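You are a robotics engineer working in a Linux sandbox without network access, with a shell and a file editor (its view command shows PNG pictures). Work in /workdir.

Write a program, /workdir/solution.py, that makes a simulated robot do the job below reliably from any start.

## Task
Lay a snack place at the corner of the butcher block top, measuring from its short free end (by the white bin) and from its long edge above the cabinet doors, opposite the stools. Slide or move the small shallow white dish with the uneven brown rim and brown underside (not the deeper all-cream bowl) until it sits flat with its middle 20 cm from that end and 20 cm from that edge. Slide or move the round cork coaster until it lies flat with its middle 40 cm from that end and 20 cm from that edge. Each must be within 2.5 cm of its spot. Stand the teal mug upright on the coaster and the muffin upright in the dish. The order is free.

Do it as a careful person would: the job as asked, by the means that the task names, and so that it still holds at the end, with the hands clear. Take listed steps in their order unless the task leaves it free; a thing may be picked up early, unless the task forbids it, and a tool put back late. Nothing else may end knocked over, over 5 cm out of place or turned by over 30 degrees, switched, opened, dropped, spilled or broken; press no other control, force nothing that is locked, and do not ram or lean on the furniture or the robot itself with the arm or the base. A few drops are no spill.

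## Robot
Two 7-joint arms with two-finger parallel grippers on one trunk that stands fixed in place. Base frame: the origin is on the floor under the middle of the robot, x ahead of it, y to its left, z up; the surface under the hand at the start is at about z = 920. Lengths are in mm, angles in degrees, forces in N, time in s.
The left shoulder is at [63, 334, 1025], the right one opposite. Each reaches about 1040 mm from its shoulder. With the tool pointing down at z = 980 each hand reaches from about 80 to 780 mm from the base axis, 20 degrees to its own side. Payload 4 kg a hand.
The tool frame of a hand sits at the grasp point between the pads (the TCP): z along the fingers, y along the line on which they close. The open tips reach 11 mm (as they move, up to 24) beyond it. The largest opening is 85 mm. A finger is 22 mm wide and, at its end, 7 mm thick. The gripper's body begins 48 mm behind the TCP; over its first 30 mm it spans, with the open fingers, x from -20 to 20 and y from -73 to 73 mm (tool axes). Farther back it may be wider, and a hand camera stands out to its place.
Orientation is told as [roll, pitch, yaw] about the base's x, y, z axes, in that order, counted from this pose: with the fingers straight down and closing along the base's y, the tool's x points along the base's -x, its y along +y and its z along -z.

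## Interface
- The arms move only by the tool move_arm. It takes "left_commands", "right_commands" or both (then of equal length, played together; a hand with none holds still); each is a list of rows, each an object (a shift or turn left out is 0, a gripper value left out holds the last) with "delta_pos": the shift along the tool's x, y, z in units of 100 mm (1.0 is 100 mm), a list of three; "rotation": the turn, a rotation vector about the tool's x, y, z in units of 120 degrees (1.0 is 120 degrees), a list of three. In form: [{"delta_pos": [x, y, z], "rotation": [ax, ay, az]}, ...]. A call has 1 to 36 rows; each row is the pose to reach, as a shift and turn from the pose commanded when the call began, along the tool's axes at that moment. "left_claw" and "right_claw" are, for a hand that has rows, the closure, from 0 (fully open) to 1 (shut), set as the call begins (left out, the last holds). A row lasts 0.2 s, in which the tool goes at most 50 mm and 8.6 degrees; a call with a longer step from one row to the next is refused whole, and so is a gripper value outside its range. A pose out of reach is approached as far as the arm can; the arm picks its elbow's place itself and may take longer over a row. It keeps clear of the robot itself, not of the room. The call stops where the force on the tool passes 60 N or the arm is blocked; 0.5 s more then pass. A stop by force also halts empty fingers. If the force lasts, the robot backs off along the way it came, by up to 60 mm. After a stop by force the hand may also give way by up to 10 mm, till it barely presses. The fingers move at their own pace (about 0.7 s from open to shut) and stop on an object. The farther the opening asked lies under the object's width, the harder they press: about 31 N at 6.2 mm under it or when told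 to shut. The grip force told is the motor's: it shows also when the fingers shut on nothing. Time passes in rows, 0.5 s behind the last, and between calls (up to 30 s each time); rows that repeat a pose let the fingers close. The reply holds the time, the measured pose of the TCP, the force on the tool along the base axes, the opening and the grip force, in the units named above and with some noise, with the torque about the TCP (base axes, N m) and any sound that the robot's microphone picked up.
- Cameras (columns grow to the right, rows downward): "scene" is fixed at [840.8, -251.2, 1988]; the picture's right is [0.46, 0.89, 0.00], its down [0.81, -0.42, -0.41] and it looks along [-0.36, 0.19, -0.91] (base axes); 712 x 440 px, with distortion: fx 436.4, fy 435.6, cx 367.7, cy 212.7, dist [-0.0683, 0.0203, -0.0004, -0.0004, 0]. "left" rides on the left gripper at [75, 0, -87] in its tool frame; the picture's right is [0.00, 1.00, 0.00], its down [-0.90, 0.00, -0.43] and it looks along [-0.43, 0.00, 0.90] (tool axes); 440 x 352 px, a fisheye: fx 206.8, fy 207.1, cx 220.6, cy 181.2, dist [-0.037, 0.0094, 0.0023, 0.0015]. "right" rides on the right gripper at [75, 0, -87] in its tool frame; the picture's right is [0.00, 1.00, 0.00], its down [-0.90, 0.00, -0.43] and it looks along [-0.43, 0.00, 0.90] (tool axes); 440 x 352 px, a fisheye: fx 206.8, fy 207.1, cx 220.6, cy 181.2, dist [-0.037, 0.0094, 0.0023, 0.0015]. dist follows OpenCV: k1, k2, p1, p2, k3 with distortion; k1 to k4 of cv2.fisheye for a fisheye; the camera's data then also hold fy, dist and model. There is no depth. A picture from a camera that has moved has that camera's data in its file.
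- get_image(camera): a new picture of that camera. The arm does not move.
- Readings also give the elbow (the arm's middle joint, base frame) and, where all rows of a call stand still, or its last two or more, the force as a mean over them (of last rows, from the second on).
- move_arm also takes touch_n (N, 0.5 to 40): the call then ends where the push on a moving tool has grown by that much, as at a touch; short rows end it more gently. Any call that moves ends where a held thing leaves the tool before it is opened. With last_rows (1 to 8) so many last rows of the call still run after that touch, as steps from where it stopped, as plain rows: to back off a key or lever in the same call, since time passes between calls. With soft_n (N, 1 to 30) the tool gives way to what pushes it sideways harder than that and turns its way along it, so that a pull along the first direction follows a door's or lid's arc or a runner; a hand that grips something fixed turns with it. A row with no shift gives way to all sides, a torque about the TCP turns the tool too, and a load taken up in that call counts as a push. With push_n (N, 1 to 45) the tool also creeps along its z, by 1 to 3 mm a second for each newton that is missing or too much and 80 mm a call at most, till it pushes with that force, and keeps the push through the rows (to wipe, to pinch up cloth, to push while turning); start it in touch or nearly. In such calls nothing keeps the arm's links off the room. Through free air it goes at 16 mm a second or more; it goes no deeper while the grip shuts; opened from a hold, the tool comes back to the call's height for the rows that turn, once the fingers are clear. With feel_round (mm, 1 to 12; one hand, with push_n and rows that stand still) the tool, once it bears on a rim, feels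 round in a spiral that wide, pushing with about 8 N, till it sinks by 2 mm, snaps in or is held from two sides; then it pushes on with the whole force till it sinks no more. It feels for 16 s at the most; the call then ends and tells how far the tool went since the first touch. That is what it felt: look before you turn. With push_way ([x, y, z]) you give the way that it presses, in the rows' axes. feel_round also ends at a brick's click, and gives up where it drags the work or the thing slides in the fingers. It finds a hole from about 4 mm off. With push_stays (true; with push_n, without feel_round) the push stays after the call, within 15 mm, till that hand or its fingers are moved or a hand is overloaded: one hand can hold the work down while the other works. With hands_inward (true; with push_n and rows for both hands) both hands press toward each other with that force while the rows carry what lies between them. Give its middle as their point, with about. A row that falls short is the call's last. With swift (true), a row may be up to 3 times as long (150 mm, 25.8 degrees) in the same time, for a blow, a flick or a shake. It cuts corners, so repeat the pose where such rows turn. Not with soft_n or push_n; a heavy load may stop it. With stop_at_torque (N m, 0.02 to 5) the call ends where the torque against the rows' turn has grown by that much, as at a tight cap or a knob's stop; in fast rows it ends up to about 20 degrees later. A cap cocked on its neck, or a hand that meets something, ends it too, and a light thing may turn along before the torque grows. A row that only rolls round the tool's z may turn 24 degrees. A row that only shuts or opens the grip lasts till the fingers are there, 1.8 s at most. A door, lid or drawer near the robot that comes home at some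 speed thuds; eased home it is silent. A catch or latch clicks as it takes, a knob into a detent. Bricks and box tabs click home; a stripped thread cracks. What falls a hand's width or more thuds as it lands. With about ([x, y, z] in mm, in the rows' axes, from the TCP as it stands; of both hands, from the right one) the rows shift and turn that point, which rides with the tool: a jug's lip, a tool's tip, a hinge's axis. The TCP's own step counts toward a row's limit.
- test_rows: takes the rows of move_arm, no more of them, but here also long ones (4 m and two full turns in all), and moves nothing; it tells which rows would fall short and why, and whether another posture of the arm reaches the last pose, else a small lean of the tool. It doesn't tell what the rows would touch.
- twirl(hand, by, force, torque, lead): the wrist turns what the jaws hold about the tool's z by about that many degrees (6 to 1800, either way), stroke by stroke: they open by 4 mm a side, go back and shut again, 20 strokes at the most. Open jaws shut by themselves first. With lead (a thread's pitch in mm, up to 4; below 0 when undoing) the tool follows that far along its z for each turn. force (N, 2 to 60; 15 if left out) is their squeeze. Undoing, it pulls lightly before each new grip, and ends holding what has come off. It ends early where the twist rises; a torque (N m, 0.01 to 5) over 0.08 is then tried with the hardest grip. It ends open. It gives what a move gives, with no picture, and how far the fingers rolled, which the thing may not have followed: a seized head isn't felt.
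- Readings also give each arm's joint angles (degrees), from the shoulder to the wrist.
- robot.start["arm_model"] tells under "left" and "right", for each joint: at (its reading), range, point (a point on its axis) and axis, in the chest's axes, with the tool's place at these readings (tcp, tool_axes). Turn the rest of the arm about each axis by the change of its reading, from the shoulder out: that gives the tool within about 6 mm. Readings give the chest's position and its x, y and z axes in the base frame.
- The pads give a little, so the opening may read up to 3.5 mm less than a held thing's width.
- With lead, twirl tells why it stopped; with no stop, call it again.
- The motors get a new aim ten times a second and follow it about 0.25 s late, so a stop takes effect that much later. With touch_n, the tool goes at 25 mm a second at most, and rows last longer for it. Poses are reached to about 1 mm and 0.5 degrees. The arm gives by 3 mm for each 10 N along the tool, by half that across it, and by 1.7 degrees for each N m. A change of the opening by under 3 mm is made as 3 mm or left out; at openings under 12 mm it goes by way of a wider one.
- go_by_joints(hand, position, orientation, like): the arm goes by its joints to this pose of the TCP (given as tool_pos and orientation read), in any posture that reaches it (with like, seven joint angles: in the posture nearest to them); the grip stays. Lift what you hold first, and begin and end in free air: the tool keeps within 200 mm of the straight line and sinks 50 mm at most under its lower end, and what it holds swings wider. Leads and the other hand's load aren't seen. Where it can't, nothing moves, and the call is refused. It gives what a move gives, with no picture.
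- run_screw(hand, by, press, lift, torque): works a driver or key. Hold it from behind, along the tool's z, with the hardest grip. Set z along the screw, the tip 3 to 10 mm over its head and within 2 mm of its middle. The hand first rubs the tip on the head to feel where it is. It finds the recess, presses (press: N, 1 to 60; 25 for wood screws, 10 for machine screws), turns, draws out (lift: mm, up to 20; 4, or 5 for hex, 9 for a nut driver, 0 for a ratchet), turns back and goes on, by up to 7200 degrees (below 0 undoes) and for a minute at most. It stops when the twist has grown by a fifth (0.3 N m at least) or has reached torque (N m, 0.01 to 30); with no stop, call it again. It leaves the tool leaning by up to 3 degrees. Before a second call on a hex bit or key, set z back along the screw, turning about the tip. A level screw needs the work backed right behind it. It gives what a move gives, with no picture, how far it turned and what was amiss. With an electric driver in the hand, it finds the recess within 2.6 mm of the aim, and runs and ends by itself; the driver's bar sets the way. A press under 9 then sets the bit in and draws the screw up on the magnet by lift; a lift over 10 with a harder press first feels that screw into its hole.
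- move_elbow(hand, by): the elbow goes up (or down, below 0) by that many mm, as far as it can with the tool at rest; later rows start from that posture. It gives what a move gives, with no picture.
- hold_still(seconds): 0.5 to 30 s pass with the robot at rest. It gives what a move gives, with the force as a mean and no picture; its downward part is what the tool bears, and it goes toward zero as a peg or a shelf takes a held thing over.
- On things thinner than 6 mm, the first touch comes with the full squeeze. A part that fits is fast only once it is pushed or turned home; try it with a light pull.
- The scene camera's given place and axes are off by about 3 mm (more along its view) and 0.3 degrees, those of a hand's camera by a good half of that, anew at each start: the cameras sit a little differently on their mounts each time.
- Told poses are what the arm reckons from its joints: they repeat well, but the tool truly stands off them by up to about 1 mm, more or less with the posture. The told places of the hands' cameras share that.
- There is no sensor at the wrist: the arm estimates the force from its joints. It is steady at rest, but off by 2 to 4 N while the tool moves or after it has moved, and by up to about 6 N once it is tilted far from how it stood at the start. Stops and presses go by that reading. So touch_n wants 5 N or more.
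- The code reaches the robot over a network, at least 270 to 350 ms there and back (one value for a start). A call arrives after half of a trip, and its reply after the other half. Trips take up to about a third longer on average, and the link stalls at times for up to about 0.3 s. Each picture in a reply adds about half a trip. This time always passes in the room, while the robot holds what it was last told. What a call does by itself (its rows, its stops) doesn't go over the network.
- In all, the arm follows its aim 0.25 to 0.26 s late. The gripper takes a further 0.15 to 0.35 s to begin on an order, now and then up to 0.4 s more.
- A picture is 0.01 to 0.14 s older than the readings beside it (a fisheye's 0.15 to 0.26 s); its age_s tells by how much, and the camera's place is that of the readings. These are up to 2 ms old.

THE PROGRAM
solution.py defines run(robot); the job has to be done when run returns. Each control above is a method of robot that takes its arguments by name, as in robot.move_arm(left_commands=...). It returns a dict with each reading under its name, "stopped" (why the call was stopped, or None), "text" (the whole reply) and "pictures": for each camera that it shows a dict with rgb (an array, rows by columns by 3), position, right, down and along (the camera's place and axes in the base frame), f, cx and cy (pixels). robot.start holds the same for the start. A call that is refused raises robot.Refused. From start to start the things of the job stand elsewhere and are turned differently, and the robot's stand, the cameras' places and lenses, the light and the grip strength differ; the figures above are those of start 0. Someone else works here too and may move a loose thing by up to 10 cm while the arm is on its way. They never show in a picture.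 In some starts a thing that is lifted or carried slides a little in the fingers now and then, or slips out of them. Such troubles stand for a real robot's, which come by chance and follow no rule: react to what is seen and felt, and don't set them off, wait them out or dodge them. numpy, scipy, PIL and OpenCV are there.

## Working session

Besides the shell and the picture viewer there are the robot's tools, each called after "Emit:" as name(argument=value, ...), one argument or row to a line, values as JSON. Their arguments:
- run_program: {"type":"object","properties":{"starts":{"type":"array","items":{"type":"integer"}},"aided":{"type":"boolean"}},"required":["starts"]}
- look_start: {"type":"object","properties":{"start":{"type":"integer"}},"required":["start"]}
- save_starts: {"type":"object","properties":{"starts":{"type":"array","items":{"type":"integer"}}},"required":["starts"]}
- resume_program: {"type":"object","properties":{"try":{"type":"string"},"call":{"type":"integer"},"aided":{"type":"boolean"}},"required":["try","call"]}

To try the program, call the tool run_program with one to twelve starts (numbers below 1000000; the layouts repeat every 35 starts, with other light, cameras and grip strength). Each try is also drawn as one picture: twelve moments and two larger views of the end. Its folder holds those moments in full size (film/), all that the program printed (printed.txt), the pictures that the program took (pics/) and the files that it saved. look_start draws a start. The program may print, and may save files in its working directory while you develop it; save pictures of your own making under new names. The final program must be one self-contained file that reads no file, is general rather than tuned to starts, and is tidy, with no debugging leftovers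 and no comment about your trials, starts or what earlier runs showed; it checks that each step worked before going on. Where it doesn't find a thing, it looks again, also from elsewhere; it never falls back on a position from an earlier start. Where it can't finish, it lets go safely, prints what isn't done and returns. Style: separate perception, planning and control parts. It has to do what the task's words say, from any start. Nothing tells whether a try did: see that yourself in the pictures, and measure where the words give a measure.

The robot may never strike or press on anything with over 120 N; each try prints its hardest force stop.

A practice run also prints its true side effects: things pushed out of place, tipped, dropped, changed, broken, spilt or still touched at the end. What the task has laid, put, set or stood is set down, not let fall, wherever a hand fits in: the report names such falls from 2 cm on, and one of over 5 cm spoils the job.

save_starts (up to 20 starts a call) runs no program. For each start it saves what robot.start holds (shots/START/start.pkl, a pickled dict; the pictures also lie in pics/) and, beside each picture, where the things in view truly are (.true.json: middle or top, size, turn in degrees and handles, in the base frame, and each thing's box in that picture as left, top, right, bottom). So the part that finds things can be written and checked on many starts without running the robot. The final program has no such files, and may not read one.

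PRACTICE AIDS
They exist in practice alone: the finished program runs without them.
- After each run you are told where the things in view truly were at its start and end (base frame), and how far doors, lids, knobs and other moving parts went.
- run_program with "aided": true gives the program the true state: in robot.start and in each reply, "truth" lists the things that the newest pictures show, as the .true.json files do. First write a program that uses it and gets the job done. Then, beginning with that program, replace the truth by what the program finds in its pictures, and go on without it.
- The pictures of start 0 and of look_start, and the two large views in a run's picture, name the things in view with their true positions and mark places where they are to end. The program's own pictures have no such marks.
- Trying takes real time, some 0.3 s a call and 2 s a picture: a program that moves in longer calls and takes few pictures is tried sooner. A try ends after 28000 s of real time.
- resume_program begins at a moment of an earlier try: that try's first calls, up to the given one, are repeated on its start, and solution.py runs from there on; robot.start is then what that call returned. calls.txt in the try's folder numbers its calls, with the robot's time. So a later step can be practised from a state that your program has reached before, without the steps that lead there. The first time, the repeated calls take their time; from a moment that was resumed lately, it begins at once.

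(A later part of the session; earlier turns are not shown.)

Emit:
run_program(
  starts=[0,1,2,3,4,5,6,7,8,9],
  aided=true,
)

```text
start 0: the program ran to its end; ended at 61 s after 39 calls; force stops 0; side effects: none; picture: runs/005_start0/film.png
truly, at the start (base frame, mm): game dish middle [678.0, 55.0, 941.0], turned -5.0 degrees; butcher block top top [780.0, -220.0, 920.0], turned 90.0 degrees; coaster middle [660.0, -200.0, 923.0], turned 90.0 degrees; mug middle [519.0, -432.0, 968.0], turned 166.0 degrees; muffin middle [774.0, -134.0, 957.0], turned 104.0 degrees; sponge middle [610.0, -290.0, 934.0]
truly, at the end (base frame, mm): game dish middle [678.0, 55.0, 941.0], turned -5.0 degrees; butcher block top top [780.0, -220.0, 920.0], turned 90.0 degrees; coaster middle [660.0, -200.0, 923.0], turned 90.0 degrees; mug middle [519.0, -432.0, 968.0], turned 166.0 degrees; muffin middle [775.0, -134.0, 957.0], turned 103.0 degrees; sponge middle [610.0, -290.0, 934.0]; spoon middle [721.0, -390.0, 923.0], turned 98.0 degrees; placemat middle [1075.0, 45.0, 921.0], its own corners [[1245.0, -206.0, 922.0], [1250.0, 294.0, 922.0], [905.0, 297.0, 922.0], [900.0, -203.0, 922.0]], 100% lying open; bowl middle [700.0, -530.0, 951.0], turned 90.0 degrees
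 0.1 -0.3] F [0.8, 0.4, 0.5] w 85.3 0.1
    pre {'name': 'muffin', 'centre': [774.0, -134.0, 957.0], 'size': [75.0, 75.0, 75.0], 'yaw': 104.0, 'tilt': 0, 'foot_top_z': [920.0, 995.0]}
t=24.8 right at [ 747.4 -141.1 1041.     5.6  -19.1  195.5] err [-0.3  0.3 -0.2  0.2  0.1 -0.3] F [0.8, 0.6, 0.9] w 85.3 0.0
t=26.8 right at [ 774.  -133.5  966.5    5.6  -19.2  195.5] err [ 0.   0.5  0.5  0.2  0.1 -0.3] F [-1.0, 1.0, 2.4] w 85.3 0.1
CLOSE 78.3 t=28.7 right at [ 773.9 -133.7  965.6    5.6  -19.1  195.5] err [-0.1  0.3 -0.4  0.2  0.1 -0.3] F [-1.0, 0.9, 1.6] w 78.3 0.0
   SERIES 78.3 [(78.3, 0.0), (78.3, 0.1), (78.3, 0.1), (78.3, 0.1)]
CLOSE 75.1 t=34.2 right at [ 773.9 -133.7  965.6    5.6  -19.1  195.5] err [-0.1  0.3 -0.4  0.2  0.1 -0.3] F [-0.9, 0.9, 1.5] w 75.3 0.1
   SERIES 75.1 [(75.3, 0.1), (75.3, 0.0), (75.3, 0.0), (75.3, 0.1)]
CLOSE 71.89999999999999 t=39.6 right at [ 773.7 -133.5  966.8    5.6  -19.1  195.5] err [-0.3  0.5  0.8  0.2  0.1 -0.3] F [-0.9, 0.9, 1.9] w 69.9 0.1
   SERIES 71.89999999999999 [(69.9, 0.1), (64.8, 6.4), (72.9, 0.2), (72.9, 0.1)]
CLOSE 68.69999999999999 t=45.1 right at [ 773.8 -133.5  966.8    5.5  -19.2  195.4] err [-0.2  0.5  0.8  0.1  0.  -0.3] F [-0.3, 0.4, 2.4] w 67.5 2.7
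   SERIES 68.69999999999999 [(67.5, 2.7), (68.0, 2.6), (68.0, 2.6), (68.0, 2.3)]
t=51.4 right at [ 773.5 -133.9  977.8    5.5  -19.1  195.4] err [-0.5  0.1 -0.2  0.1  0.1 -0.3] F [-0.4, 1.2, -0.9] w 67.5 2.0
    lift {'name': 'muffin', 'centre': [775.0, -134.0, 969.0], 'size': [75.0, 75.0, 75.0], 'yaw': 103.0, 'tilt': 0, 'foot_top_z': [931.0, 1006.0]}
t=52.9 right at [ 763.5 -133.8  977.9    5.5  -19.2  195.4] err [-0.5  0.2 -0.1  0.1  0.  -0.3] F [0.7, 2.0, -0.3] w 67.5 1.6
t=53.9 right at [ 773.1 -134.5  977.8    5.6  -19.1  195.5] err [-0.9 -0.5 -0.2  0.2  0.1 -0.3] F [-0.4, 1.5, 0.3] w 67.5 1.3
    moved {'name': 'muffin', 'centre': [774.0, -134.0, 969.0], 'size': [75.0, 75.0, 75.0], 'yaw': 103.0, 'tilt': 0, 'foot_top_z': [932.0, 1007.0]}
t=56.3 right at [ 773.5 -134.   966.2    5.5  -19.1  195.4] err [-0.5  0.   0.2  0.1  0.1 -0.3] F [0.5, 1.1, 0.8] w 67.5 1.9
t=57.8 right at [ 773.7 -133.9  966.1    5.5  -19.1  195.4] err [-0.3  0.1  0.1  0.1  0.1 -0.3] F [0.6, 1.1, 1.5] w 85.3 0.1
t=59.4 right at [ 747.  -141.4 1040.9    5.5  -19.1  195.4] err [-0.7  0.  -0.3  0.1  0.1 -0.3] F [1.4, 0.9, -0.2] w 85.3 0.1
    left {'name': 'muffin', 'centre': [775.0, -134.0, 957.0], 'size': [75.0, 75.0, 75.0], 'yaw': 103.0, 'tilt': 0, 'foot_top_z': [920.0, 995.0]}

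start 1: the program ran to its end; ended at 60 s after 39 calls; force stops 0; side effects: none; picture: runs/005_start1/film.png
truly, at the start (base frame, mm): game dish middle [496.0, 84.0, 941.0], turned 5.0 degrees; butcher block top top [780.0, -270.0, 920.0], turned 90.0 degrees; coaster middle [660.0, -250.0, 923.0], turned 90.0 degrees; mug middle [305.0, -419.0, 968.0], turned 85.0 degrees; muffin middle [814.0, -309.0, 957.0], turned 100.0 degrees; sponge middle [610.0, -340.0, 934.0]
truly, at the end (base frame, mm): game dish middle [496.0, 84.0, 941.0], turned 5.0 degrees; butcher block top top [780.0, -270.0, 920.0], turned 90.0 degrees; coaster middle [660.0, -250.0, 923.0], turned 90.0 degrees; mug middle [305.0, -419.0, 968.0], turned 85.0 degrees; muffin middle [815.0, -310.0, 957.0], turned 100.0 degrees; spoon middle [721.0, -440.0, 923.0], turned 98.0 degrees; sponge middle [610.0, -340.0, 934.0]; bowl middle [700.0, -580.0, 951.0], turned 90.0 degrees; salt jar cap middle [830.0, -650.0, 1008.0], turned 130.0 degrees; salt jar middle [830.0, -650.0, 966.0], turned 130.0 degrees; pepper jar cap middle [825.0, -720.0, 1008.0], turned 150.0 degrees; pepper jar middle [825.0, -720.0, 966.0], turned 150.0 degrees; placemat middle [1075.0, -5.0, 921.0], its own corners [[1245.0, -256.0, 922.0], [1250.0, 244.0, 922.0], [905.0, 247.0, 922.0], [900.0, -253.0, 922.0]], 100% lying open
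1] F [0.9, -0.6, -0.3] w 85.1 0.0
    pre {'name': 'muffin', 'centre': [814.0, -309.0, 957.0], 'size': [75.0, 75.0, 75.0], 'yaw': 100.0, 'tilt': 0, 'foot_top_z': [920.0, 995.0]}
t=24.0 right at [ 786.2 -310.7 1041.1    0.7  -20.1  181.8] err [-0.5 -0.8 -0.1  0.1 -0.1 -0.1] F [0.6, -0.5, 0.0] w 85.1 0.0
t=26.1 right at [ 814.1 -310.3  965.3    0.7  -20.1  181.8] err [ 0.1 -1.3 -0.7  0.1 -0.1 -0.1] F [1.1, -1.0, 2.1] w 85.1 0.0
CLOSE 78.3 t=28.0 right at [ 814.1 -309.7  965.9    0.7  -20.1  181.8] err [ 0.1 -0.7 -0.1  0.1 -0.1 -0.1] F [1.4, -0.6, 2.1] w 78.3 0.1
   SERIES 78.3 [(78.3, 0.1), (78.3, 0.0), (78.3, 0.0), (78.3, 0.1)]
CLOSE 75.1 t=33.5 right at [ 814.1 -309.5  966.     0.7  -20.1  181.8] err [ 0.1 -0.5  0.   0.1 -0.1 -0.1] F [1.5, -0.4, 1.9] w 75.2 0.0
   SERIES 75.1 [(75.2, 0.0), (75.2, 0.1), (75.2, 0.0), (75.2, 0.1)]
CLOSE 71.89999999999999 t=39.0 right at [ 813.8 -309.5  966.7    0.7  -20.2  181.8] err [-0.2 -0.5  0.7  0.1 -0.2 -0.1] F [1.5, -0.7, 2.4] w 70.7 1.0
   SERIES 71.89999999999999 [(70.7, 1.0), (70.7, 0.8), (70.7, 0.8), (70.7, 1.1)]
CLOSE 68.69999999999999 t=44.6 right at [ 813.6 -309.4  966.9    0.7  -20.2  181.8] err [-0.4 -0.4  0.9  0.1 -0.2 -0.1] F [1.2, -0.5, 2.6] w 68.4 1.7
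   SERIES 68.69999999999999 [(68.4, 1.7), (68.4, 1.4), (68.4, 1.6), (68.4, 1.5)]
t=50.8 right at [ 813.9 -309.   977.7    0.7  -20.2  181.8] err [-0.1  0.  -0.3  0.1 -0.2 -0.1] F [0.1, -0.4, -1.5] w 68.4 1.4
    lift {'name': 'muffin', 'centre': [815.0, -310.0, 969.0], 'size': [75.0, 75.0, 75.0], 'yaw': 100.0, 'tilt': 1, 'foot_top_z': [931.0, 1007.0]}
t=52.3 right at [ 803.8 -308.9  978.2    0.8  -20.2  181.9] err [-0.2  0.1  0.2  0.1 -0.2  0. ] F [1.3, -1.7, -0.9] w 68.4 1.5
t=53.3 right at [ 813.6 -309.3  977.8    0.7  -20.1  181.8] err [-0.4 -0.3 -0.2  0.1 -0.1 -0.1] F [0.1, -1.4, -2.6] w 68.4 1.1
    moved {'name': 'muffin', 'centre': [815.0, -310.0, 969.0], 'size': [75.0, 75.0, 75.0], 'yaw': 100.0, 'tilt': 2, 'foot_top_z': [930.0, 1008.0]}
t=55.7 right at [ 814.  -308.8  966.5    0.7  -20.2  181.8] err [ 0.   0.2  0.5  0.1 -0.2 -0.1] F [1.2, -0.8, 1.1] w 68.4 1.3
t=57.3 right at [ 814.  -308.8  966.5    0.7  -20.2  181.8] err [ 0.   0.2  0.5  0.1 -0.2 -0.1] F [1.2, -0.8, 1.4] w 85.1 0.1
t=59.0 right at [ 786.5 -310.4 1040.5    0.7  -20.1  181.8] err [-0.2 -0.5 -0.7  0.1 -0.1 -0.1] F [0.5, -1.7, -0.3] w 85.1 0.0
    left {'name': 'muffin', 'centre': [815.0, -310.0, 957.0], 'size': [75.0, 75.0, 75.0], 'yaw': 100.0, 'tilt': 0, 'foot_top_z': [920.0, 995.0]}

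start 2: the program ran to its end; ended at 70 s after 43 calls; force stops 0; side effects: none; picture: runs/005_start2/film.png
truly, at the start (base frame, mm): game dish middle [518.0, 254.0, 941.0], turned 133.0 degrees; butcher block top top [780.0, -170.0, 920.0], turned 90.0 degrees; coaster middle [660.0, -150.0, 923.0], turned 90.0 degrees; mug middle [493.0, -252.0, 968.0], turned -76.0 degrees; muffin middle [806.0, 4.0, 957.0], turned -156.0 degrees; sponge middle [610.0, -240.0, 934.0]
truly, at the end (base frame, mm): game dish middle [518.0, 254.0, 941.0], turned 133.0 degrees; butcher block top top [780.0, -170.0, 920.0], turned 90.0 degrees; coaster middle [660.0, -150.0, 923.0], turned 90.0 degrees; mug middle [493.0, -252.0, 968.0], turned -76.0 degrees; muffin middle [807.0, 4.0, 957.0], turned -154.0 degrees; sponge middle [610.0, -240.0, 934.0]; placemat middle [1075.0, 95.0, 921.0], its own corners [[1245.0, -156.0, 922.0], [1250.0, 343.0, 922.0], [905.0, 346.0, 922.0], [900.0, -153.0, 922.0]], 100% lying open; spoon middle [721.0, -340.0, 923.0], turned 98.0 degrees
.3 0.2] F [-1.9, 1.8, -0.2] w 85.3 0.1
t=28.4 right at [806.2   3.9 965.7  11.6 -25.3 204.6] err [ 0.2 -0.1 -0.3 -0.   0.2  0.1] F [-0.5, 2.0, 1.5] w 85.3 0.1
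CLOSE 78.3 t=30.3 right at [806.    3.4 966.3  11.6 -25.4 204.6] err [ 0.  -0.6  0.3  0.   0.1  0.1] F [-0.4, 2.0, 1.4] w 78.3 0.0
   SERIES 78.3 [(78.3, 0.0), (78.3, 0.0), (78.3, 0.1), (78.3, 0.1)]
CLOSE 75.1 t=35.9 right at [806.    3.4 966.2  11.6 -25.4 204.6] err [ 0.  -0.6  0.2  0.   0.1  0.1] F [-0.4, 2.1, 1.5] w 75.1 0.0
   SERIES 75.1 [(75.1, 0.0), (75.1, 0.1), (75.1, 0.0), (75.1, 0.1)]
CLOSE 71.89999999999999 t=42.1 right at [805.8   3.7 965.6  11.7 -25.3 204.5] err [-0.2 -0.3 -0.4  0.1  0.1  0.1] F [-0.4, 2.1, 1.9] w 71.6 0.4
   SERIES 71.89999999999999 [(71.6, 0.4), (71.6, 1.0), (71.6, 0.9), (71.6, 0.5)]
CLOSE 68.69999999999999 t=47.5 right at [805.7   3.6 966.   11.7 -25.3 204.5] err [-0.3 -0.4  0.   0.1  0.1  0.1] F [-0.5, 1.5, 2.3] w 68.4 2.0
   SERIES 68.69999999999999 [(68.4, 2.0), (68.4, 2.2), (68.4, 1.5), (68.4, 1.5)]
CLOSE 65.49999999999999 STOP stopped in row 1 (right hand): the held thing left the tool; the commanded pose is now the measured one
t=53.6 right at [806.3   3.3 963.9  11.7 -25.3 204.5] err [ 0.3 -0.7 -2.1  0.1  0.1  0.1] F [0.3, 1.2, -0.7] w 66.4 1.8
   SERIES 65.49999999999999 [(66.4, 1.8), (66.4, 1.2), (66.4, 1.1), (66.4, 1.4)]
t=60.9 right at [805.8   4.  979.1  11.7 -25.4 204.5] err [-0.2  0.   1.1  0.1  0.1  0.1] F [0.4, 2.2, -0.8] w 66.4 0.8
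    lift {'name': 'muffin', 'centre': [807.0, 5.0, 974.0], 'size': [75.0, 75.0, 75.0], 'yaw': -155.0, 'tilt': 1, 'foot_top_z': [936.0, 1012.0]}
t=62.4 right at [795.5   4.5 978.5  11.6 -25.5 204.5] err [-0.5  0.5  0.5  0.   0.   0. ] F [0.2, 0.7, 0.0] w 66.4 1.6
t=63.4 right at [806.1   3.9 979.   11.7 -25.3 204.5] err [ 0.1 -0.1  1.   0.1  0.1  0.1] F [-0.4, 2.9, -2.4] w 66.4 1.0
    moved {'name': 'muffin', 'centre': [807.0, 5.0, 974.0], 'size': [75.0, 75.0, 75.0], 'yaw': -155.0, 'tilt': 1, 'foot_top_z': [936.0, 1012.0]}
t=65.8 right at [806.4   3.8 967.   11.7 -25.4 204.5] err [ 0.4 -0.2  1.   0.1  0.1  0.1] F [0.1, 2.0, -1.3] w 66.4 1.2
t=67.5 right at [806.2   3.8 967.2  11.7 -25.4 204.5] err [ 0.2 -0.2  1.2  0.1  0.1  0.1] F [0.1, 2.0, -0.7] w 85.3 0.0
t=69.1 right at [ 771.4  -11.3 1038.    11.7  -25.4  204.5] err [-0.4  0.3  1.4  0.1  0.1  0.1] F [-0.2, 1.2, -0.1] w 85.3 0.0
    left {'name': 'muffin', 'centre': [807.0, 4.0, 957.0], 'size': [75.0, 75.0, 75.0], 'yaw': -154.0, 'tilt': 0, 'foot_top_z': [920.0, 995.0]}

start 3: the program ran to its end; ended at 45 s after 27 calls; force stops 0; side effects: none; picture: runs/005_start3/film.png
truly, at the start (base frame, mm): game dish middle [584.0, 72.0, 941.0], turned -64.0 degrees; butcher block top top [830.0, -320.0, 920.0], turned 90.0 degrees; coaster middle [710.0, -300.0, 923.0], turned 90.0 degrees; mug middle [514.0, -499.0, 968.0], turned 87.0 degrees; muffin middle [875.0, 34.0, 957.0], turned -11.0 degrees; sponge middle [660.0, -390.0, 934.0]
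truly, at the end (base frame, mm): game dish middle [584.0, 72.0, 941.0], turned -64.0 degrees; butcher block top top [830.0, -320.0, 920.0], turned 90.0 degrees; coaster middle [710.0, -300.0, 923.0], turned 90.0 degrees; mug middle [514.0, -499.0, 968.0], turned 87.0 degrees; muffin middle [876.0, 35.0, 957.0], turned -15.0 degrees; placemat middle [1125.0, -55.0, 921.0], its own corners [[1295.0, -306.0, 922.0], [1300.0, 193.0, 922.0], [955.0, 196.0, 922.0], [950.0, -303.0, 922.0]], 100% lying open; sponge middle [660.0, -390.0, 934.0]
MODE direct 70
t=7.7 left at [ 199.7  600.2 1219.7   -0.2   -0.1  242.8] err [-0.3  0.2 -0.3 -0.2 -0.1  0.1] F [-1.4, -1.3, 0.5] w 85.1 0.1
t=15.6 right at [ 200.8 -600.8 1220.     0.1   -0.   117.3] err [ 0.8 -0.8  0.   0.1 -0.   0. ] F [1.5, 2.8, 0.9] w 85.1 0.1
    s {'name': 'muffin', 'centre': [875.0, 34.0, 957.0], 'size': [75.0, 75.0, 75.0], 'yaw': -11.0, 'tilt': 0, 'foot_top_z': [920.0, 995.0]}
t=21.2 right at [ 764.9  -15.9 1099.3   17.1  -37.9  204.1] err [-0.4 -0.2 -0.5 -0.3  0.3 -0.2] F [1.7, 1.0, 0.1] w 85.1 0.1
t=23.3 right at [ 825.5   11.5 1025.1   17.3  -38.4  204.3] err [-0.7 -0.4 -0.4 -0.  -0.1 -0.1] F [0.2, 1.9, 1.4] w 85.1 0.0
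    pre {'name': 'muffin', 'centre': [875.0, 34.0, 957.0], 'size': [75.0, 75.0, 75.0], 'yaw': -11.0, 'tilt': 0, 'foot_top_z': [920.0, 995.0]}
t=25.3 right at [ 825.3   11.5 1025.    17.3  -38.4  204.3] err [-0.9 -0.4 -0.5 -0.  -0.1 -0.1] F [0.2, 1.7, 1.7] w 85.1 0.0
t=27.3 right at [875.3  32.7 966.   17.2 -38.4 204.3] err [ 0.3 -1.3  0.  -0.1 -0.2 -0.1] F [1.9, 1.5, 1.8] w 85.1 0.0
CLOSE 70 t=29.2 right at [874.4  33.6 967.7  17.3 -38.5 204.3] err [-0.6 -0.4  1.7 -0.1 -0.3 -0.1] F [0.5, -0.2, 4.1] w 71.3 3.1
   SERIES 70 [(71.3, 3.1), (71.3, 3.0), (71.3, 2.5), (71.3, 2.8)]
t=35.5 right at [874.8  33.8 977.   17.2 -38.4 204.3] err [-0.2 -0.2 -1.  -0.1 -0.2 -0.1] F [0.8, 0.4, -0.7] w 71.3 1.7
    lift {'name': 'muffin', 'centre': [876.0, 35.0, 968.0], 'size': [75.0, 75.0, 75.0], 'yaw': -12.0, 'tilt': 0, 'foot_top_z': [931.0, 1006.0]}
t=37.1 right at [864.7  33.5 978.3  17.4 -38.5 204.3] err [-0.3 -0.5  0.3  0.  -0.2 -0.1] F [1.1, 1.9, 0.6] w 71.3 2.5
t=38.1 right at [874.7  34.  977.8  17.2 -38.4 204.3] err [-0.3  0.  -0.2 -0.1 -0.2 -0.1] F [-0.1, 1.2, -1.7] w 71.3 2.4
    moved {'name': 'muffin', 'centre': [876.0, 35.0, 968.0], 'size': [75.0, 75.0, 75.0], 'yaw': -12.0, 'tilt': 0, 'foot_top_z': [931.0, 1006.0]}
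t=40.5 right at [874.9  34.  967.8  17.4 -38.5 204.3] err [-0.1  0.   1.8  0.  -0.2 -0.1] F [0.9, 0.6, 2.7] w 71.3 2.4
t=42.1 right at [875.3  34.  965.5  17.4 -38.2 204.4] err [ 0.3  0.  -0.5  0.   0.   0. ] F [1.0, 1.4, 1.0] w 85.1 0.1
t=44.1 right at [ 825.5   12.3 1025.1   17.4  -38.3  204.4] err [-0.7  0.4 -0.4  0.1 -0.1  0. ] F [1.0, 1.7, 0.4] w 85.1 0.0
    left {'name': 'muffin', 'centre': [876.0, 35.0, 957.0], 'size': [75.0, 75.0, 75.0], 'yaw': -15.0, 'tilt': 0, 'foot_top_z': [920.0, 995.0]}

start 4: the program ran to its end; ended at 43 s after 27 calls; force stops 0; side effects: none; picture: runs/005_start4/film.png
truly, at the start (base frame, mm): game dish middle [654.0, 116.0, 941.0], turned -158.0 degrees; butcher block top top [680.0, -220.0, 920.0], turned 90.0 degrees; coaster middle [560.0, -200.0, 923.0], turned 90.0 degrees; mug middle [372.0, -30.0, 968.0], turned -17.0 degrees; muffin middle [631.0, -26.0, 957.0], turned -90.0 degrees; sponge middle [510.0, -290.0, 934.0]; spoon middle [621.0, -390.0, 923.0], turned 98.0 degrees; bowl middle [600.0, -530.0, 951.0], turned 90.0 degrees
truly, at the end (base frame, mm): game dish middle [654.0, 116.0, 941.0], turned -158.0 degrees; butcher block top top [680.0, -220.0, 920.0], turned 90.0 degrees; coaster middle [560.0, -200.0, 923.0], turned 90.0 degrees; mug middle [372.0, -30.0, 968.0], turned -17.0 degrees; muffin middle [617.0, -35.0, 957.0], turned -89.0 degrees; sponge middle [510.0, -290.0, 934.0]; spoon middle [621.0, -390.0, 923.0], turned 98.0 degrees; placemat middle [975.0, 45.0, 921.0], its own corners [[1145.0, -206.0, 922.0], [1150.0, 294.0, 922.0], [805.0, 297.0, 922.0], [800.0, -203.0, 922.0]], 100% lying open
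MODE direct 68
t=7.8 left at [ 199.2  600.  1220.8    0.2    0.1  243. ] err [-0.8  0.   0.8  0.2  0.1  0.3] F [0.9, 1.2, 1.3] w 85.2 0.0
t=15.6 right at [ 199.9 -600.5 1219.9    0.2   -0.1  117.1] err [-0.1 -0.5 -0.1  0.2 -0.1 -0.2] F [1.1, 1.0, -1.5] w 85.2 0.0
    s {'name': 'muffin', 'centre': [631.0, -26.0, 957.0], 'size': [75.0, 75.0, 75.0], 'yaw': -90.0, 'tilt': 0, 'foot_top_z': [920.0, 995.0]}
t=20.3 right at [ 577.2  -54.9 1134.8    9.5  -17.4  208.5] err [ 0.3  0.4 -0.3  0.   0.2  0. ] F [-2.4, -1.6, -0.7] w 85.2 0.1
t=22.1 right at [ 606.8  -39.2 1040.7    9.6  -17.7  208.5] err [-0.1 -0.2 -0.5  0.1 -0.1  0. ] F [-2.1, -0.6, 0.1] w 85.2 0.1
    pre {'name': 'muffin', 'centre': [631.0, -26.0, 957.0], 'size': [75.0, 75.0, 75.0], 'yaw': -90.0, 'tilt': 0, 'foot_top_z': [920.0, 995.0]}
t=24.0 right at [ 606.7  -39.6 1040.9    9.6  -17.7  208.5] err [-0.2 -0.6 -0.3  0.1 -0.1  0. ] F [-1.0, -0.5, -0.2] w 85.2 0.1
t=26.0 right at [630.8 -26.3 966.5   9.6 -17.7 208.5] err [-0.2 -0.3  0.5  0.1 -0.1  0. ] F [-1.5, -0.3, 0.8] w 85.2 0.0
CLOSE 68 t=27.8 right at [630.3 -26.2 967.1   9.5 -17.7 208.5] err [-0.7 -0.2  1.1 -0.  -0.1  0. ] F [-2.5, -1.1, 1.3] w 69.6 3.1
   SERIES 68 [(69.6, 3.1), (69.1, 2.7), (69.6, 2.1), (69.6, 2.4)]
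t=34.0 right at [631.2 -26.5 977.5   9.6 -17.7 208.5] err [ 0.2 -0.5 -0.5  0.1 -0.1  0. ] F [-0.7, -0.1, -1.0] w 68.9 0.9
    lift {'name': 'muffin', 'centre': [629.0, -28.0, 966.0], 'size': [75.0, 75.0, 75.0], 'yaw': -88.0, 'tilt': 20, 'foot_top_z': [914.0, 1019.0]}
t=35.5 right at [620.8 -26.7 977.4   9.5 -17.7 208.5] err [-0.2 -0.7 -0.6 -0.  -0.1  0. ] F [-0.6, -0.8, -0.8] w 68.9 1.6
t=36.5 right at [631.4 -27.  978.1   9.6 -17.7 208.4] err [ 0.4 -1.   0.1  0.  -0.1 -0.1] F [-2.3, 0.1, -1.3] w 68.9 1.9
    moved {'name': 'muffin', 'centre': [629.0, -29.0, 966.0], 'size': [75.0, 75.0, 75.0], 'yaw': -88.0, 'tilt': 20, 'foot_top_z': [914.0, 1019.0]}
t=38.8 right at [630.8 -26.9 968.4   9.5 -17.7 208.5] err [-0.2 -0.9  2.4 -0.  -0.1  0. ] F [-2.3, -2.4, 3.2] w 69.6 3.6
t=40.2 right at [631.1 -26.2 965.6   9.5 -17.6 208.5] err [ 0.1 -0.2 -0.4  0.   0.   0. ] F [-1.9, -2.0, 2.1] w 85.2 0.0
t=41.8 right at [ 606.7  -39.2 1040.6    9.5  -17.6  208.5] err [-0.2 -0.2 -0.6 -0.1 -0.   0. ] F [-1.6, -0.2, -1.2] w 85.2 0.1
    left {'name': 'muffin', 'centre': [617.0, -35.0, 957.0], 'size': [75.0, 75.0, 75.0], 'yaw': -89.0, 'tilt': 0, 'foot_top_z': [920.0, 995.0]}

start 5: the program ran to its end; ended at 41 s after 27 calls; force stops 0; side effects: none; picture: runs/005_start5/film.png
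truly, at the start (base frame, mm): game dish middle [648.0, 146.0, 941.0], turned 63.0 degrees; butcher block top top [780.0, -320.0, 920.0], turned 90.0 degrees; coaster middle [660.0, -300.0, 923.0], turned 90.0 degrees; mug middle [475.0, -267.0, 968.0], turned 96.0 degrees; muffin middle [782.0, -313.0, 957.0], turned 28.0 degrees; sponge middle [610.0, -390.0, 934.0]
truly, at the end (base frame, mm): game dish middle [648.0, 146.0, 941.0], turned 63.0 degrees; butcher block top top [780.0, -320.0, 920.0], turned 90.0 degrees; coaster middle [660.0, -300.0, 923.0], turned 90.0 degrees; mug middle [475.0, -267.0, 968.0], turned 96.0 degrees; muffin middle [767.0, -311.0, 957.0], turned 18.0 degrees; sponge middle [610.0, -390.0, 934.0]; spoon middle [721.0, -490.0, 923.0], turned 98.0 degrees; bowl middle [700.0, -630.0, 951.0], turned 90.0 degrees; salt jar middle [830.0, -700.0, 966.0], turned 130.0 degrees; placemat middle [1075.0, -55.0, 921.0], its own corners [[1245.0, -306.0, 922.0], [1250.0, 194.0, 922.0], [905.0, 197.0, 922.0], [900.0, -303.0, 922.0]], 100% lying open
  -0.1   -0.3  242.6] err [ 0.1  0.1  0.4 -0.1 -0.3 -0.1] F [-0.6, 0.0, -0.2] w 85.0 0.1
t=12.0 right at [ 199.5 -600.9 1220.2    0.1    0.   116.8] err [-0.5 -0.9  0.2  0.1  0.  -0.5] F [0.4, 1.2, -1.1] w 85.0 0.1
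    s {'name': 'muffin', 'centre': [782.0, -313.0, 957.0], 'size': [75.0, 75.0, 75.0], 'yaw': 28.0, 'tilt': 0, 'foot_top_z': [920.0, 995.0]}
t=17.1 right at [ 719.9 -316.1 1135.4    0.5  -19.9  181.6] err [-0.6 -1.3  0.3 -0.1  0.1 -0.1] F [1.6, 0.6, -2.6] w 85.0 0.0
t=19.0 right at [ 754.1 -314.6 1042.1    0.5  -19.9  181.6] err [-0.6 -0.8  0.9 -0.1  0.1 -0.1] F [0.6, 0.3, -0.1] w 85.0 0.0
    pre {'name': 'muffin', 'centre': [782.0, -313.0, 957.0], 'size': [75.0, 75.0, 75.0], 'yaw': 28.0, 'tilt': 0, 'foot_top_z': [920.0, 995.0]}
t=21.8 right at [ 755.  -314.8 1040.     0.5  -19.9  181.6] err [ 0.3 -1.  -1.2 -0.1  0.1 -0.1] F [1.5, 0.1, -0.4] w 85.0 0.1
t=23.8 right at [ 782.3 -313.6  965.7    0.5  -19.9  181.6] err [ 0.3 -0.6 -0.3 -0.1  0.1 -0.1] F [2.2, 1.0, 0.9] w 85.0 0.1
CLOSE 66 t=26.1 right at [ 781.9 -313.6  966.     0.5  -19.9  181.6] err [-0.1 -0.6  0.  -0.1  0.1 -0.1] F [1.6, 0.2, 1.1] w 66.8 1.5
   SERIES 66 [(66.8, 1.5), (66.8, 1.6), (66.8, 1.0), (66.8, 1.1)]
STOP stopped in row 3 (right hand): the held thing left the tool; the commanded pose is now the measured one
t=31.8 right at [ 781.8 -313.   977.4    0.5  -20.   181.6] err [-0.2  0.  -0.6 -0.1 -0.  -0.1] F [2.8, 0.1, -3.4] w 66.5 0.5
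    lift {'name': 'muffin', 'centre': [778.0, -310.0, 960.0], 'size': [75.0, 75.0, 75.0], 'yaw': 24.0, 'tilt': 8, 'foot_top_z': [916.0, 1005.0]}
t=33.3 right at [ 772.2 -313.1  977.5    0.5  -20.   181.7] err [ 0.2 -0.1 -0.5 -0.1 -0.   0. ] F [3.7, 0.2, -3.3] w 66.5 0.7
t=34.3 right at [ 782.1 -312.8  978.2    0.5  -19.9  181.6] err [ 0.1  0.2  0.2 -0.1  0.1 -0.1] F [2.6, 1.0, -1.9] w 66.5 0.6
    moved {'name': 'muffin', 'centre': [768.0, -310.0, 959.0], 'size': [75.0, 75.0, 75.0], 'yaw': 20.0, 'tilt': 5, 'foot_top_z': [918.0, 1001.0]}
t=36.7 right at [ 781.3 -313.   965.8    0.5  -19.9  181.6] err [-0.7  0.  -0.2 -0.1  0.1 -0.1] F [2.3, 1.0, 1.6] w 66.5 1.4
t=38.2 right at [ 782.5 -312.6  966.4    0.5  -19.9  181.6] err [ 0.5  0.4  0.4 -0.1  0.1 -0.1] F [2.0, 1.8, 0.0] w 85.0 0.0
t=39.8 right at [ 754.5 -314.  1040.8    0.5  -19.8  181.6] err [-0.2 -0.2 -0.4 -0.1  0.2 -0.1] F [3.8, 2.3, -3.0] w 85.0 0.1
    left {'name': 'muffin', 'centre': [767.0, -311.0, 957.0], 'size': [75.0, 75.0, 75.0], 'yaw': 18.0, 'tilt': 0, 'foot_top_z': [920.0, 995.0]}

start 6: the program ran to its end; ended at 48 s after 27 calls; force stops 0; side effects: none; picture: runs/005_start6/film.png
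truly, at the start (base frame, mm): game dish middle [514.0, 256.0, 941.0], turned -128.0 degrees; butcher block top top [830.0, -170.0, 920.0], turned 90.0 degrees; coaster middle [710.0, -150.0, 923.0], turned 90.0 degrees; mug middle [500.0, -338.0, 968.0], turned 59.0 degrees; muffin middle [883.0, -64.0, 957.0], turned 81.0 degrees; sponge middle [660.0, -240.0, 934.0]; spoon middle [771.0, -340.0, 923.0], turned 98.0 degrees
truly, at the end (base frame, mm): game dish middle [514.0, 256.0, 941.0], turned -128.0 degrees; butcher block top top [830.0, -170.0, 920.0], turned 90.0 degrees; coaster middle [710.0, -150.0, 923.0], turned 90.0 degrees; mug middle [500.0, -338.0, 968.0], turned 59.0 degrees; muffin middle [818.0, -92.0, 957.0], turned 91.0 degrees; sponge middle [660.0, -240.0, 934.0]; spoon middle [771.0, -340.0, 923.0], turned 98.0 degrees; bowl middle [750.0, -480.0, 951.0], turned 90.0 degrees; placemat middle [1125.0, 95.0, 921.0], its own corners [[1295.0, -156.0, 922.0], [1300.0, 344.0, 922.0], [955.0, 347.0, 922.0], [950.0, -153.0, 922.0]], 100% lying open
MODE direct 64
t=7.7 left at [ 200.5  600.5 1219.3   -0.3    0.1  242.8] err [ 0.5  0.5 -0.7 -0.3  0.1  0.1] F [5.2, -2.4, 2.3] w 85.0 0.1
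t=15.8 right at [ 200.  -600.4 1219.3    0.2    0.   117.4] err [ 0.  -0.4 -0.7  0.2  0.   0.1] F [1.6, 0.1, 0.4] w 85.0 0.0
    s {'name': 'muffin', 'centre': [883.0, -64.0, 957.0], 'size': [75.0, 75.0, 75.0], 'yaw': 81.0, 'tilt': 0, 'foot_top_z': [920.0, 995.0]}
t=21.4 right at [ 777.8  -98.4 1106.2   12.   -36.1  198.2] err [ 0.1  0.3 -1.6  0.1  0.   0. ] F [0.0, -0.7, 1.5] w 85.0 0.0
t=23.4 right at [ 837.   -78.7 1031.5   12.   -36.2  198.3] err [ 0.8  0.7  2.5  0.1 -0.1  0.1] F [0.7, -0.5, 3.1] w 85.0 0.0
    pre {'name': 'muffin', 'centre': [817.0, -93.0, 957.0], 'size': [75.0, 75.0, 75.0], 'yaw': 91.0, 'tilt': 0, 'foot_top_z': [920.0, 995.0]}
t=26.4 right at [ 770.4 -107.  1029.1   11.9  -36.1  198.2] err [ 0.2  1.4  0.1 -0.  -0.  -0. ] F [0.4, -1.4, 1.6] w 85.0 0.2
t=29.2 right at [816.6 -93.1 967.   11.9 -36.1 198.2] err [-0.4 -0.1  1.  -0.  -0.  -0. ] F [0.6, -0.1, 0.5] w 85.0 0.1
CLOSE 64 t=31.6 right at [816.5 -92.9 967.8  11.9 -36.2 198.2] err [-0.5  0.1  1.8  0.  -0.1 -0. ] F [-1.3, -2.0, 2.4] w 66.3 4.8
   SERIES 64 [(66.3, 4.8), (65.5, 2.3), (65.5, 2.4), (65.5, 2.5)]
t=38.0 right at [817.3 -93.3 977.9  11.9 -36.1 198.2] err [ 0.3 -0.3 -0.1 -0.  -0.  -0. ] F [0.6, -0.2, 0.6] w 65.5 2.0
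    lift {'name': 'muffin', 'centre': [818.0, -93.0, 969.0], 'size': [75.0, 75.0, 75.0], 'yaw': 91.0, 'tilt': 0, 'foot_top_z': [931.0, 1006.0]}
t=40.4 right at [807.2 -93.7 977.1  11.9 -36.1 198.2] err [ 0.2 -0.7 -0.9 -0.  -0.  -0. ] F [0.6, -0.6, 1.2] w 65.5 1.8
t=41.4 right at [817.4 -93.2 978.1  11.8 -36.  198.2] err [ 0.4 -0.2  0.1 -0.   0.1 -0. ] F [1.0, 0.2, 0.5] w 65.5 1.4
    moved {'name': 'muffin', 'centre': [818.0, -93.0, 969.0], 'size': [75.0, 75.0, 75.0], 'yaw': 91.0, 'tilt': 0, 'foot_top_z': [931.0, 1006.0]}
t=44.0 right at [817.6 -92.8 966.4  11.9 -36.1 198.2] err [ 0.6  0.2  0.4 -0.  -0.  -0. ] F [0.4, -0.1, 1.6] w 65.5 2.5
t=45.4 right at [817.4 -92.9 965.5  11.9 -36.2 198.2] err [ 0.4  0.1 -0.5  0.  -0.1 -0. ] F [0.2, 1.1, 2.0] w 85.0 0.0
t=47.2 right at [ 770.4 -108.9 1028.7   11.9  -36.2  198.2] err [ 0.2 -0.5 -0.3  0.  -0.1 -0. ] F [0.0, -0.6, 2.9] w 85.0 0.1
    left {'name': 'muffin', 'centre': [818.0, -92.0, 957.0], 'size': [75.0, 75.0, 75.0], 'yaw': 91.0, 'tilt': 0, 'foot_top_z': [920.0, 995.0]}

start 7: the program ran to its end; ended at 69 s after 43 calls; force stops 0; side effects: none; picture: runs/005_start7/film.png
truly, at the start (base frame, mm): game dish middle [644.0, -31.0, 941.0], turned 137.0 degrees; butcher block top top [830.0, -270.0, 920.0], turned 90.0 degrees; coaster middle [710.0, -250.0, 923.0], turned 90.0 degrees; mug middle [398.0, -100.0, 968.0], turned 153.0 degrees; muffin middle [816.0, -93.0, 957.0], turned 99.0 degrees; sponge middle [660.0, -340.0, 934.0]
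truly, at the end (base frame, mm): game dish middle [644.0, -31.0, 941.0], turned 137.0 degrees; butcher block top top [830.0, -270.0, 920.0], turned 90.0 degrees; coaster middle [710.0, -250.0, 923.0], turned 90.0 degrees; mug middle [398.0, -100.0, 968.0], turned 153.0 degrees; muffin middle [803.0, -100.0, 957.0], turned 104.0 degrees; sponge middle [660.0, -340.0, 934.0]; spoon middle [771.0, -440.0, 923.0], turned 98.0 degrees; placemat middle [1125.0, -5.0, 921.0], its own corners [[1295.0, -256.0, 922.0], [1300.0, 243.0, 922.0], [955.0, 246.0, 922.0], [950.0, -253.0, 922.0]], 100% lying open
.1] F [3.1, 0.1, -2.3] w 85.2 0.1
t=28.1 right at [816.  -92.8 967.2   7.5 -23.  197.8] err [ 0.   0.2  1.2  0.2 -0.2  0.1] F [3.2, -0.7, -2.7] w 85.2 0.0
CLOSE 78.3 t=29.9 right at [816.  -92.8 967.2   7.5 -23.  197.8] err [ 0.   0.2  1.2  0.2 -0.2  0.1] F [3.5, -1.3, -3.1] w 78.4 0.1
   SERIES 78.3 [(78.4, 0.1), (78.4, 0.0), (78.4, 0.2), (78.4, 0.0)]
CLOSE 75.1 t=35.4 right at [816.  -92.8 967.3   7.5 -23.  197.8] err [ 0.   0.2  1.3  0.2 -0.2  0.1] F [3.4, -1.3, -3.2] w 75.3 0.0
   SERIES 75.1 [(75.3, 0.0), (75.3, 0.0), (75.3, 0.1), (75.3, 0.1)]
CLOSE 71.89999999999999 t=40.8 right at [816.  -93.  967.5   7.5 -23.  197.8] err [ 0.   0.   1.5  0.2 -0.2  0.1] F [3.6, -0.9, -2.6] w 72.5 0.7
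   SERIES 71.89999999999999 [(72.5, 0.7), (72.5, 1.0), (72.5, 1.1), (72.5, 0.2)]
CLOSE 68.69999999999999 STOP stopped in row 1 (right hand): the held thing left the tool; the commanded pose is now the measured one
t=47.2 right at [816.6 -92.2 967.    7.5 -23.  197.8] err [ 0.6  0.8  1.   0.2 -0.2  0.1] F [1.5, 0.4, -1.5] w 69.8 0.2
   SERIES 68.69999999999999 [(69.8, 0.2), (69.8, 0.5), (69.8, 1.1), (69.8, 1.2)]
CLOSE 65.49999999999999 t=52.7 right at [815.9 -92.5 966.6   7.4 -22.7 197.8] err [-0.1  0.5  0.6  0.1  0.1  0.1] F [2.9, -1.0, 0.0] w 65.7 2.6
   SERIES 65.49999999999999 [(65.7, 2.6), (65.7, 3.3), (66.0, 2.5), (66.0, 3.1)]
t=58.9 right at [815.7 -92.6 977.7   7.4 -22.7 197.8] err [-0.3  0.4 -0.3  0.1  0.1  0.1] F [4.7, 2.0, -4.6] w 65.7 2.0
    lift {'name': 'muffin', 'centre': [816.0, -92.0, 969.0], 'size': [75.0, 75.0, 75.0], 'yaw': 99.0, 'tilt': 0, 'foot_top_z': [931.0, 1006.0]}
t=60.4 right at [806.  -93.1 978.2   7.3 -22.9 197.8] err [ 0.  -0.1  0.2  0.   0.   0.1] F [3.6, 2.6, -3.1] w 67.6 6.8
t=61.5 right at [816.1 -93.3 977.7   7.4 -22.7 197.8] err [ 0.1 -0.3 -0.3  0.1  0.1  0.1] F [2.5, 2.2, -1.6] w 65.7 2.2
    moved {'name': 'muffin', 'centre': [813.0, -94.0, 964.0], 'size': [75.0, 75.0, 75.0], 'yaw': 98.0, 'tilt': 17, 'foot_top_z': [914.0, 1014.0]}
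t=63.9 right at [815.3 -92.6 970.3   7.5 -23.  197.8] err [-0.7  0.4  4.3  0.2 -0.2  0.1] F [1.2, 1.4, 2.7] w 66.0 4.7
t=65.9 right at [815.3 -92.6 969.    7.4 -22.7 197.8] err [-0.7  0.4  3.   0.1  0.1  0.1] F [2.8, 1.2, -1.2] w 85.2 0.0
t=67.8 right at [ 785.2 -103.3 1038.2    7.4  -22.6  197.8] err [ 0.2 -0.4 -0.9  0.1  0.2  0.1] F [5.5, 0.7, -1.5] w 85.2 0.0
    left {'name': 'muffin', 'centre': [803.0, -100.0, 957.0], 'size': [75.0, 75.0, 75.0], 'yaw': 104.0, 'tilt': 0, 'foot_top_z': [920.0, 995.0]}

start 8: the program ran to its end; ended at 43 s after 27 calls; force stops 0; side effects: none; picture: runs/005_start8/film.png
truly, at the start (base frame, mm): game dish middle [532.0, 335.0, 941.0], turned -126.0 degrees; butcher block top top [680.0, -170.0, 920.0], turned 90.0 degrees; coaster middle [560.0, -150.0, 923.0], turned 90.0 degrees; mug middle [317.0, -350.0, 968.0], turned 112.0 degrees; muffin middle [734.0, 54.0, 957.0], turned -23.0 degrees; sponge middle [510.0, -240.0, 934.0]; spoon middle [621.0, -340.0, 923.0], turned 98.0 degrees
truly, at the end (base frame, mm): game dish middle [532.0, 335.0, 941.0], turned -126.0 degrees; butcher block top top [680.0, -170.0, 920.0], turned 90.0 degrees; coaster middle [560.0, -150.0, 923.0], turned 90.0 degrees; mug middle [317.0, -350.0, 968.0], turned 112.0 degrees; muffin middle [730.0, 56.0, 957.0], turned -30.0 degrees; placemat middle [975.0, 95.0, 921.0], its own corners [[1145.0, -156.0, 922.0], [1150.0, 343.0, 922.0], [805.0, 346.0, 922.0], [800.0, -153.0, 922.0]], 100% lying open; sponge middle [510.0, -240.0, 934.0]; spoon middle [621.0, -340.0, 923.0], turned 98.0 degrees
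MODE step 0
t=7.7 left at [ 199.8  600.2 1219.6   -0.1   -0.2  242.9] err [-0.2  0.2 -0.4 -0.1 -0.2  0.2] F [-1.3, -1.2, -0.2] w 85.1 0.1
t=15.5 right at [ 200.3 -600.7 1219.4    0.3   -0.1  117.3] err [ 0.3 -0.7 -0.6  0.3 -0.1  0. ] F [1.3, 0.4, -0.2] w 85.1 0.1
    s {'name': 'muffin', 'centre': [734.0, 54.0, 957.0], 'size': [75.0, 75.0, 75.0], 'yaw': -23.0, 'tilt': 0, 'foot_top_z': [920.0, 995.0]}
t=20.8 right at [ 675.6   20.1 1132.6   10.7  -19.   210.1] err [-0.  -0.1 -0.3 -0.3  0.   0.1] F [-0.7, -1.0, -0.4] w 85.1 0.1
t=22.7 right at [ 708.7   38.6 1042.5   10.9  -19.4  210. ] err [ 0.6 -0.4  2.3 -0.1 -0.3  0. ] F [1.1, -0.8, 0.5] w 85.1 0.0
    pre {'name': 'muffin', 'centre': [734.0, 54.0, 957.0], 'size': [75.0, 75.0, 75.0], 'yaw': -23.0, 'tilt': 0, 'foot_top_z': [920.0, 995.0]}
t=24.6 right at [ 707.7   39.1 1040.1   10.9  -19.1  210.1] err [-0.4  0.1 -0.1 -0.2 -0.1  0. ] F [0.7, -0.1, 0.7] w 85.1 0.1
t=26.6 right at [733.3  54.  965.3  10.9 -19.1 210.1] err [-0.7  0.  -0.7 -0.2 -0.1  0. ] F [1.4, -0.4, 0.1] w 85.1 0.1
CLOSE 78.3 t=28.5 right at [733.3  53.9 965.9  10.9 -19.1 210.1] err [-0.7 -0.1 -0.1 -0.2 -0.1  0. ] F [1.7, -0.9, 0.0] w 78.4 0.5
   SERIES 78.3 [(78.4, 0.5), (78.4, 0.3), (78.4, 0.2), (78.4, 0.5)]
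t=34.7 right at [734.   53.9 977.7  10.9 -19.1 210.1] err [ 0.  -0.1 -0.3 -0.2 -0.1  0. ] F [0.2, -0.3, 1.0] w 78.4 0.2
    lift {'name': 'muffin', 'centre': [734.0, 54.0, 957.0], 'size': [75.0, 75.0, 75.0], 'yaw': -23.0, 'tilt': 0, 'foot_top_z': [920.0, 995.0]}
t=36.2 right at [724.1  54.3 977.8  10.8 -19.2 210. ] err [ 0.1  0.3 -0.2 -0.2 -0.1  0. ] F [1.6, -0.8, 0.6] w 78.4 0.4
t=37.2 right at [733.6  54.1 977.7  10.9 -19.1 210.1] err [-0.4  0.1 -0.3 -0.2 -0.1  0. ] F [0.2, 0.0, 0.9] w 78.4 0.5
    moved {'name': 'muffin', 'centre': [730.0, 56.0, 958.0], 'size': [75.0, 75.0, 75.0], 'yaw': -30.0, 'tilt': 0, 'foot_top_z': [920.0, 995.0]}
t=39.6 right at [734.   53.6 966.   10.9 -19.1 210.1] err [ 0.  -0.4  0.  -0.2 -0.1  0. ] F [0.9, 0.4, 1.4] w 78.4 0.1
t=40.8 right at [733.8  53.8 966.3  10.9 -19.1 210.1] err [-0.2 -0.2  0.3 -0.2 -0.1  0. ] F [0.8, 0.4, 1.6] w 85.1 0.0
t=42.4 right at [ 707.8   39.1 1040.2   10.9  -19.1  210.1] err [-0.3  0.1  0.  -0.2 -0.1  0. ] F [1.6, -0.1, 0.0] w 85.1 0.0
    left {'name': 'muffin', 'centre': [730.0, 56.0, 957.0], 'size': [75.0, 75.0, 75.0], 'yaw': -30.0, 'tilt': 0, 'foot_top_z': [920.0, 995.0]}

start 9: the program ran to its end; ended at 41 s after 27 calls; force stops 0; side effects: none; picture: runs/005_start9/film.png
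truly, at the start (base frame, mm): game dish middle [618.0, 229.0, 941.0], turned 118.0 degrees; butcher block top top [730.0, -270.0, 920.0], turned 90.0 degrees; coaster middle [610.0, -250.0, 923.0], turned 90.0 degrees; mug middle [426.0, -212.0, 968.0], turned -78.0 degrees; muffin middle [783.0, -260.0, 957.0], turned -131.0 degrees; sponge middle [560.0, -340.0, 934.0]; spoon middle [671.0, -440.0, 923.0], turned 98.0 degrees
truly, at the end (base frame, mm): game dish middle [618.0, 229.0, 941.0], turned 118.0 degrees; butcher block top top [730.0, -270.0, 920.0], turned 90.0 degrees; coaster middle [610.0, -250.0, 923.0], turned 90.0 degrees; mug middle [426.0, -212.0, 968.0], turned -78.0 degrees; muffin middle [784.0, -263.0, 957.0], turned -132.0 degrees; sponge middle [560.0, -340.0, 934.0]; spoon middle [671.0, -440.0, 923.0], turned 98.0 degrees; bowl middle [650.0, -580.0, 951.0], turned 90.0 degrees; placemat middle [1025.0, -5.0, 921.0], its own corners [[1195.0, -256.0, 922.0], [1200.0, 243.0, 922.0], [855.0, 246.0, 922.0], [850.0, -253.0, 922.0]], 100% lying open; salt jar middle [780.0, -650.0, 966.0], turned 130.0 degrees
MODE direct 67
t=4.2 left at [ 199.8  599.7 1220.6    0.2   -0.1  242.5] err [-0.2 -0.3  0.6  0.2 -0.1 -0.2] F [-0.5, -0.7, -1.0] w 85.3 0.0
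t=12.1 right at [ 200.1 -600.6 1219.7    0.1    0.2  117.1] err [ 0.1 -0.6 -0.3  0.1  0.2 -0.1] F [-0.5, 0.5, -1.0] w 85.3 0.0
    s {'name': 'muffin', 'centre': [783.0, -260.0, 957.0], 'size': [75.0, 75.0, 75.0], 'yaw': -131.0, 'tilt': 0, 'foot_top_z': [920.0, 995.0]}
t=16.7 right at [ 722.8 -266.4 1134.8    2.1  -19.7  185.7] err [ 1.  -0.1 -0.3  0.   0.2 -0.2] F [-0.2, 0.3, 0.4] w 85.3 0.0
t=18.7 right at [ 756.  -263.3 1042.     2.1  -19.9  185.6] err [ 0.2 -0.5  0.8  0.   0.  -0.3] F [-0.6, -1.3, 0.0] w 85.3 0.1
    pre {'name': 'muffin', 'centre': [783.0, -260.0, 957.0], 'size': [75.0, 75.0, 75.0], 'yaw': -131.0, 'tilt': 0, 'foot_top_z': [920.0, 995.0]}
t=20.8 right at [ 755.9 -263.6 1041.3    2.1  -19.8  185.6] err [ 0.1 -0.8  0.1  0.1  0.1 -0.2] F [-0.4, -1.3, -0.6] w 85.3 0.1
t=22.8 right at [ 783.  -260.2  966.     2.   -19.8  185.6] err [ 0.  -0.2  0.  -0.   0.1 -0.3] F [0.5, -0.5, -0.8] w 85.3 0.0
CLOSE 67 t=24.8 right at [ 782.7 -259.7  967.2    2.2  -19.9  185.6] err [-0.3  0.3  1.2  0.1  0.  -0.2] F [-0.4, -0.1, 1.3] w 68.4 3.4
   SERIES 67 [(68.4, 3.4), (68.0, 1.9), (68.0, 2.4), (68.0, 2.3)]
t=31.4 right at [ 782.7 -261.   977.4    2.1  -19.8  185.6] err [-0.3 -1.  -0.6  0.1  0.1 -0.2] F [0.6, 0.1, -2.0] w 68.0 0.9
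    lift {'name': 'muffin', 'centre': [784.0, -264.0, 969.0], 'size': [75.0, 75.0, 75.0], 'yaw': -132.0, 'tilt': 0, 'foot_top_z': [931.0, 1006.0]}
t=33.1 right at [ 772.7 -260.1  978.     2.1  -19.8  185.6] err [-0.3 -0.1  0.   0.1  0.1 -0.2] F [0.5, 0.4, -2.0] w 68.0 1.2
t=34.4 right at [ 782.5 -260.   977.6    2.1  -19.8  185.6] err [-0.5  0.  -0.4  0.1  0.1 -0.2] F [-0.2, 0.5, -2.2] w 68.0 1.5
    moved {'name': 'muffin', 'centre': [783.0, -263.0, 969.0], 'size': [75.0, 75.0, 75.0], 'yaw': -132.0, 'tilt': 0, 'foot_top_z': [932.0, 1007.0]}
t=36.9 right at [ 783.1 -260.2  966.1    2.1  -19.8  185.6] err [ 0.1 -0.2  0.1  0.1  0.1 -0.2] F [0.1, 0.6, -2.2] w 68.0 1.0
t=38.3 right at [ 783.1 -260.4  966.1    2.1  -19.8  185.6] err [ 0.1 -0.4  0.1  0.1  0.1 -0.2] F [0.2, 0.4, -1.8] w 85.3 0.0
t=40.0 right at [ 756.  -263.5 1041.     2.1  -19.8  185.6] err [ 0.2 -0.7 -0.2  0.1  0.1 -0.2] F [0.4, 0.3, -1.7] w 85.3 0.1
    left {'name': 'muffin', 'centre': [784.0, -263.0, 957.0], 'size': [75.0, 75.0, 75.0], 'yaw': -132.0, 'tilt': 0, 'foot_top_z': [920.0, 995.0]}
```

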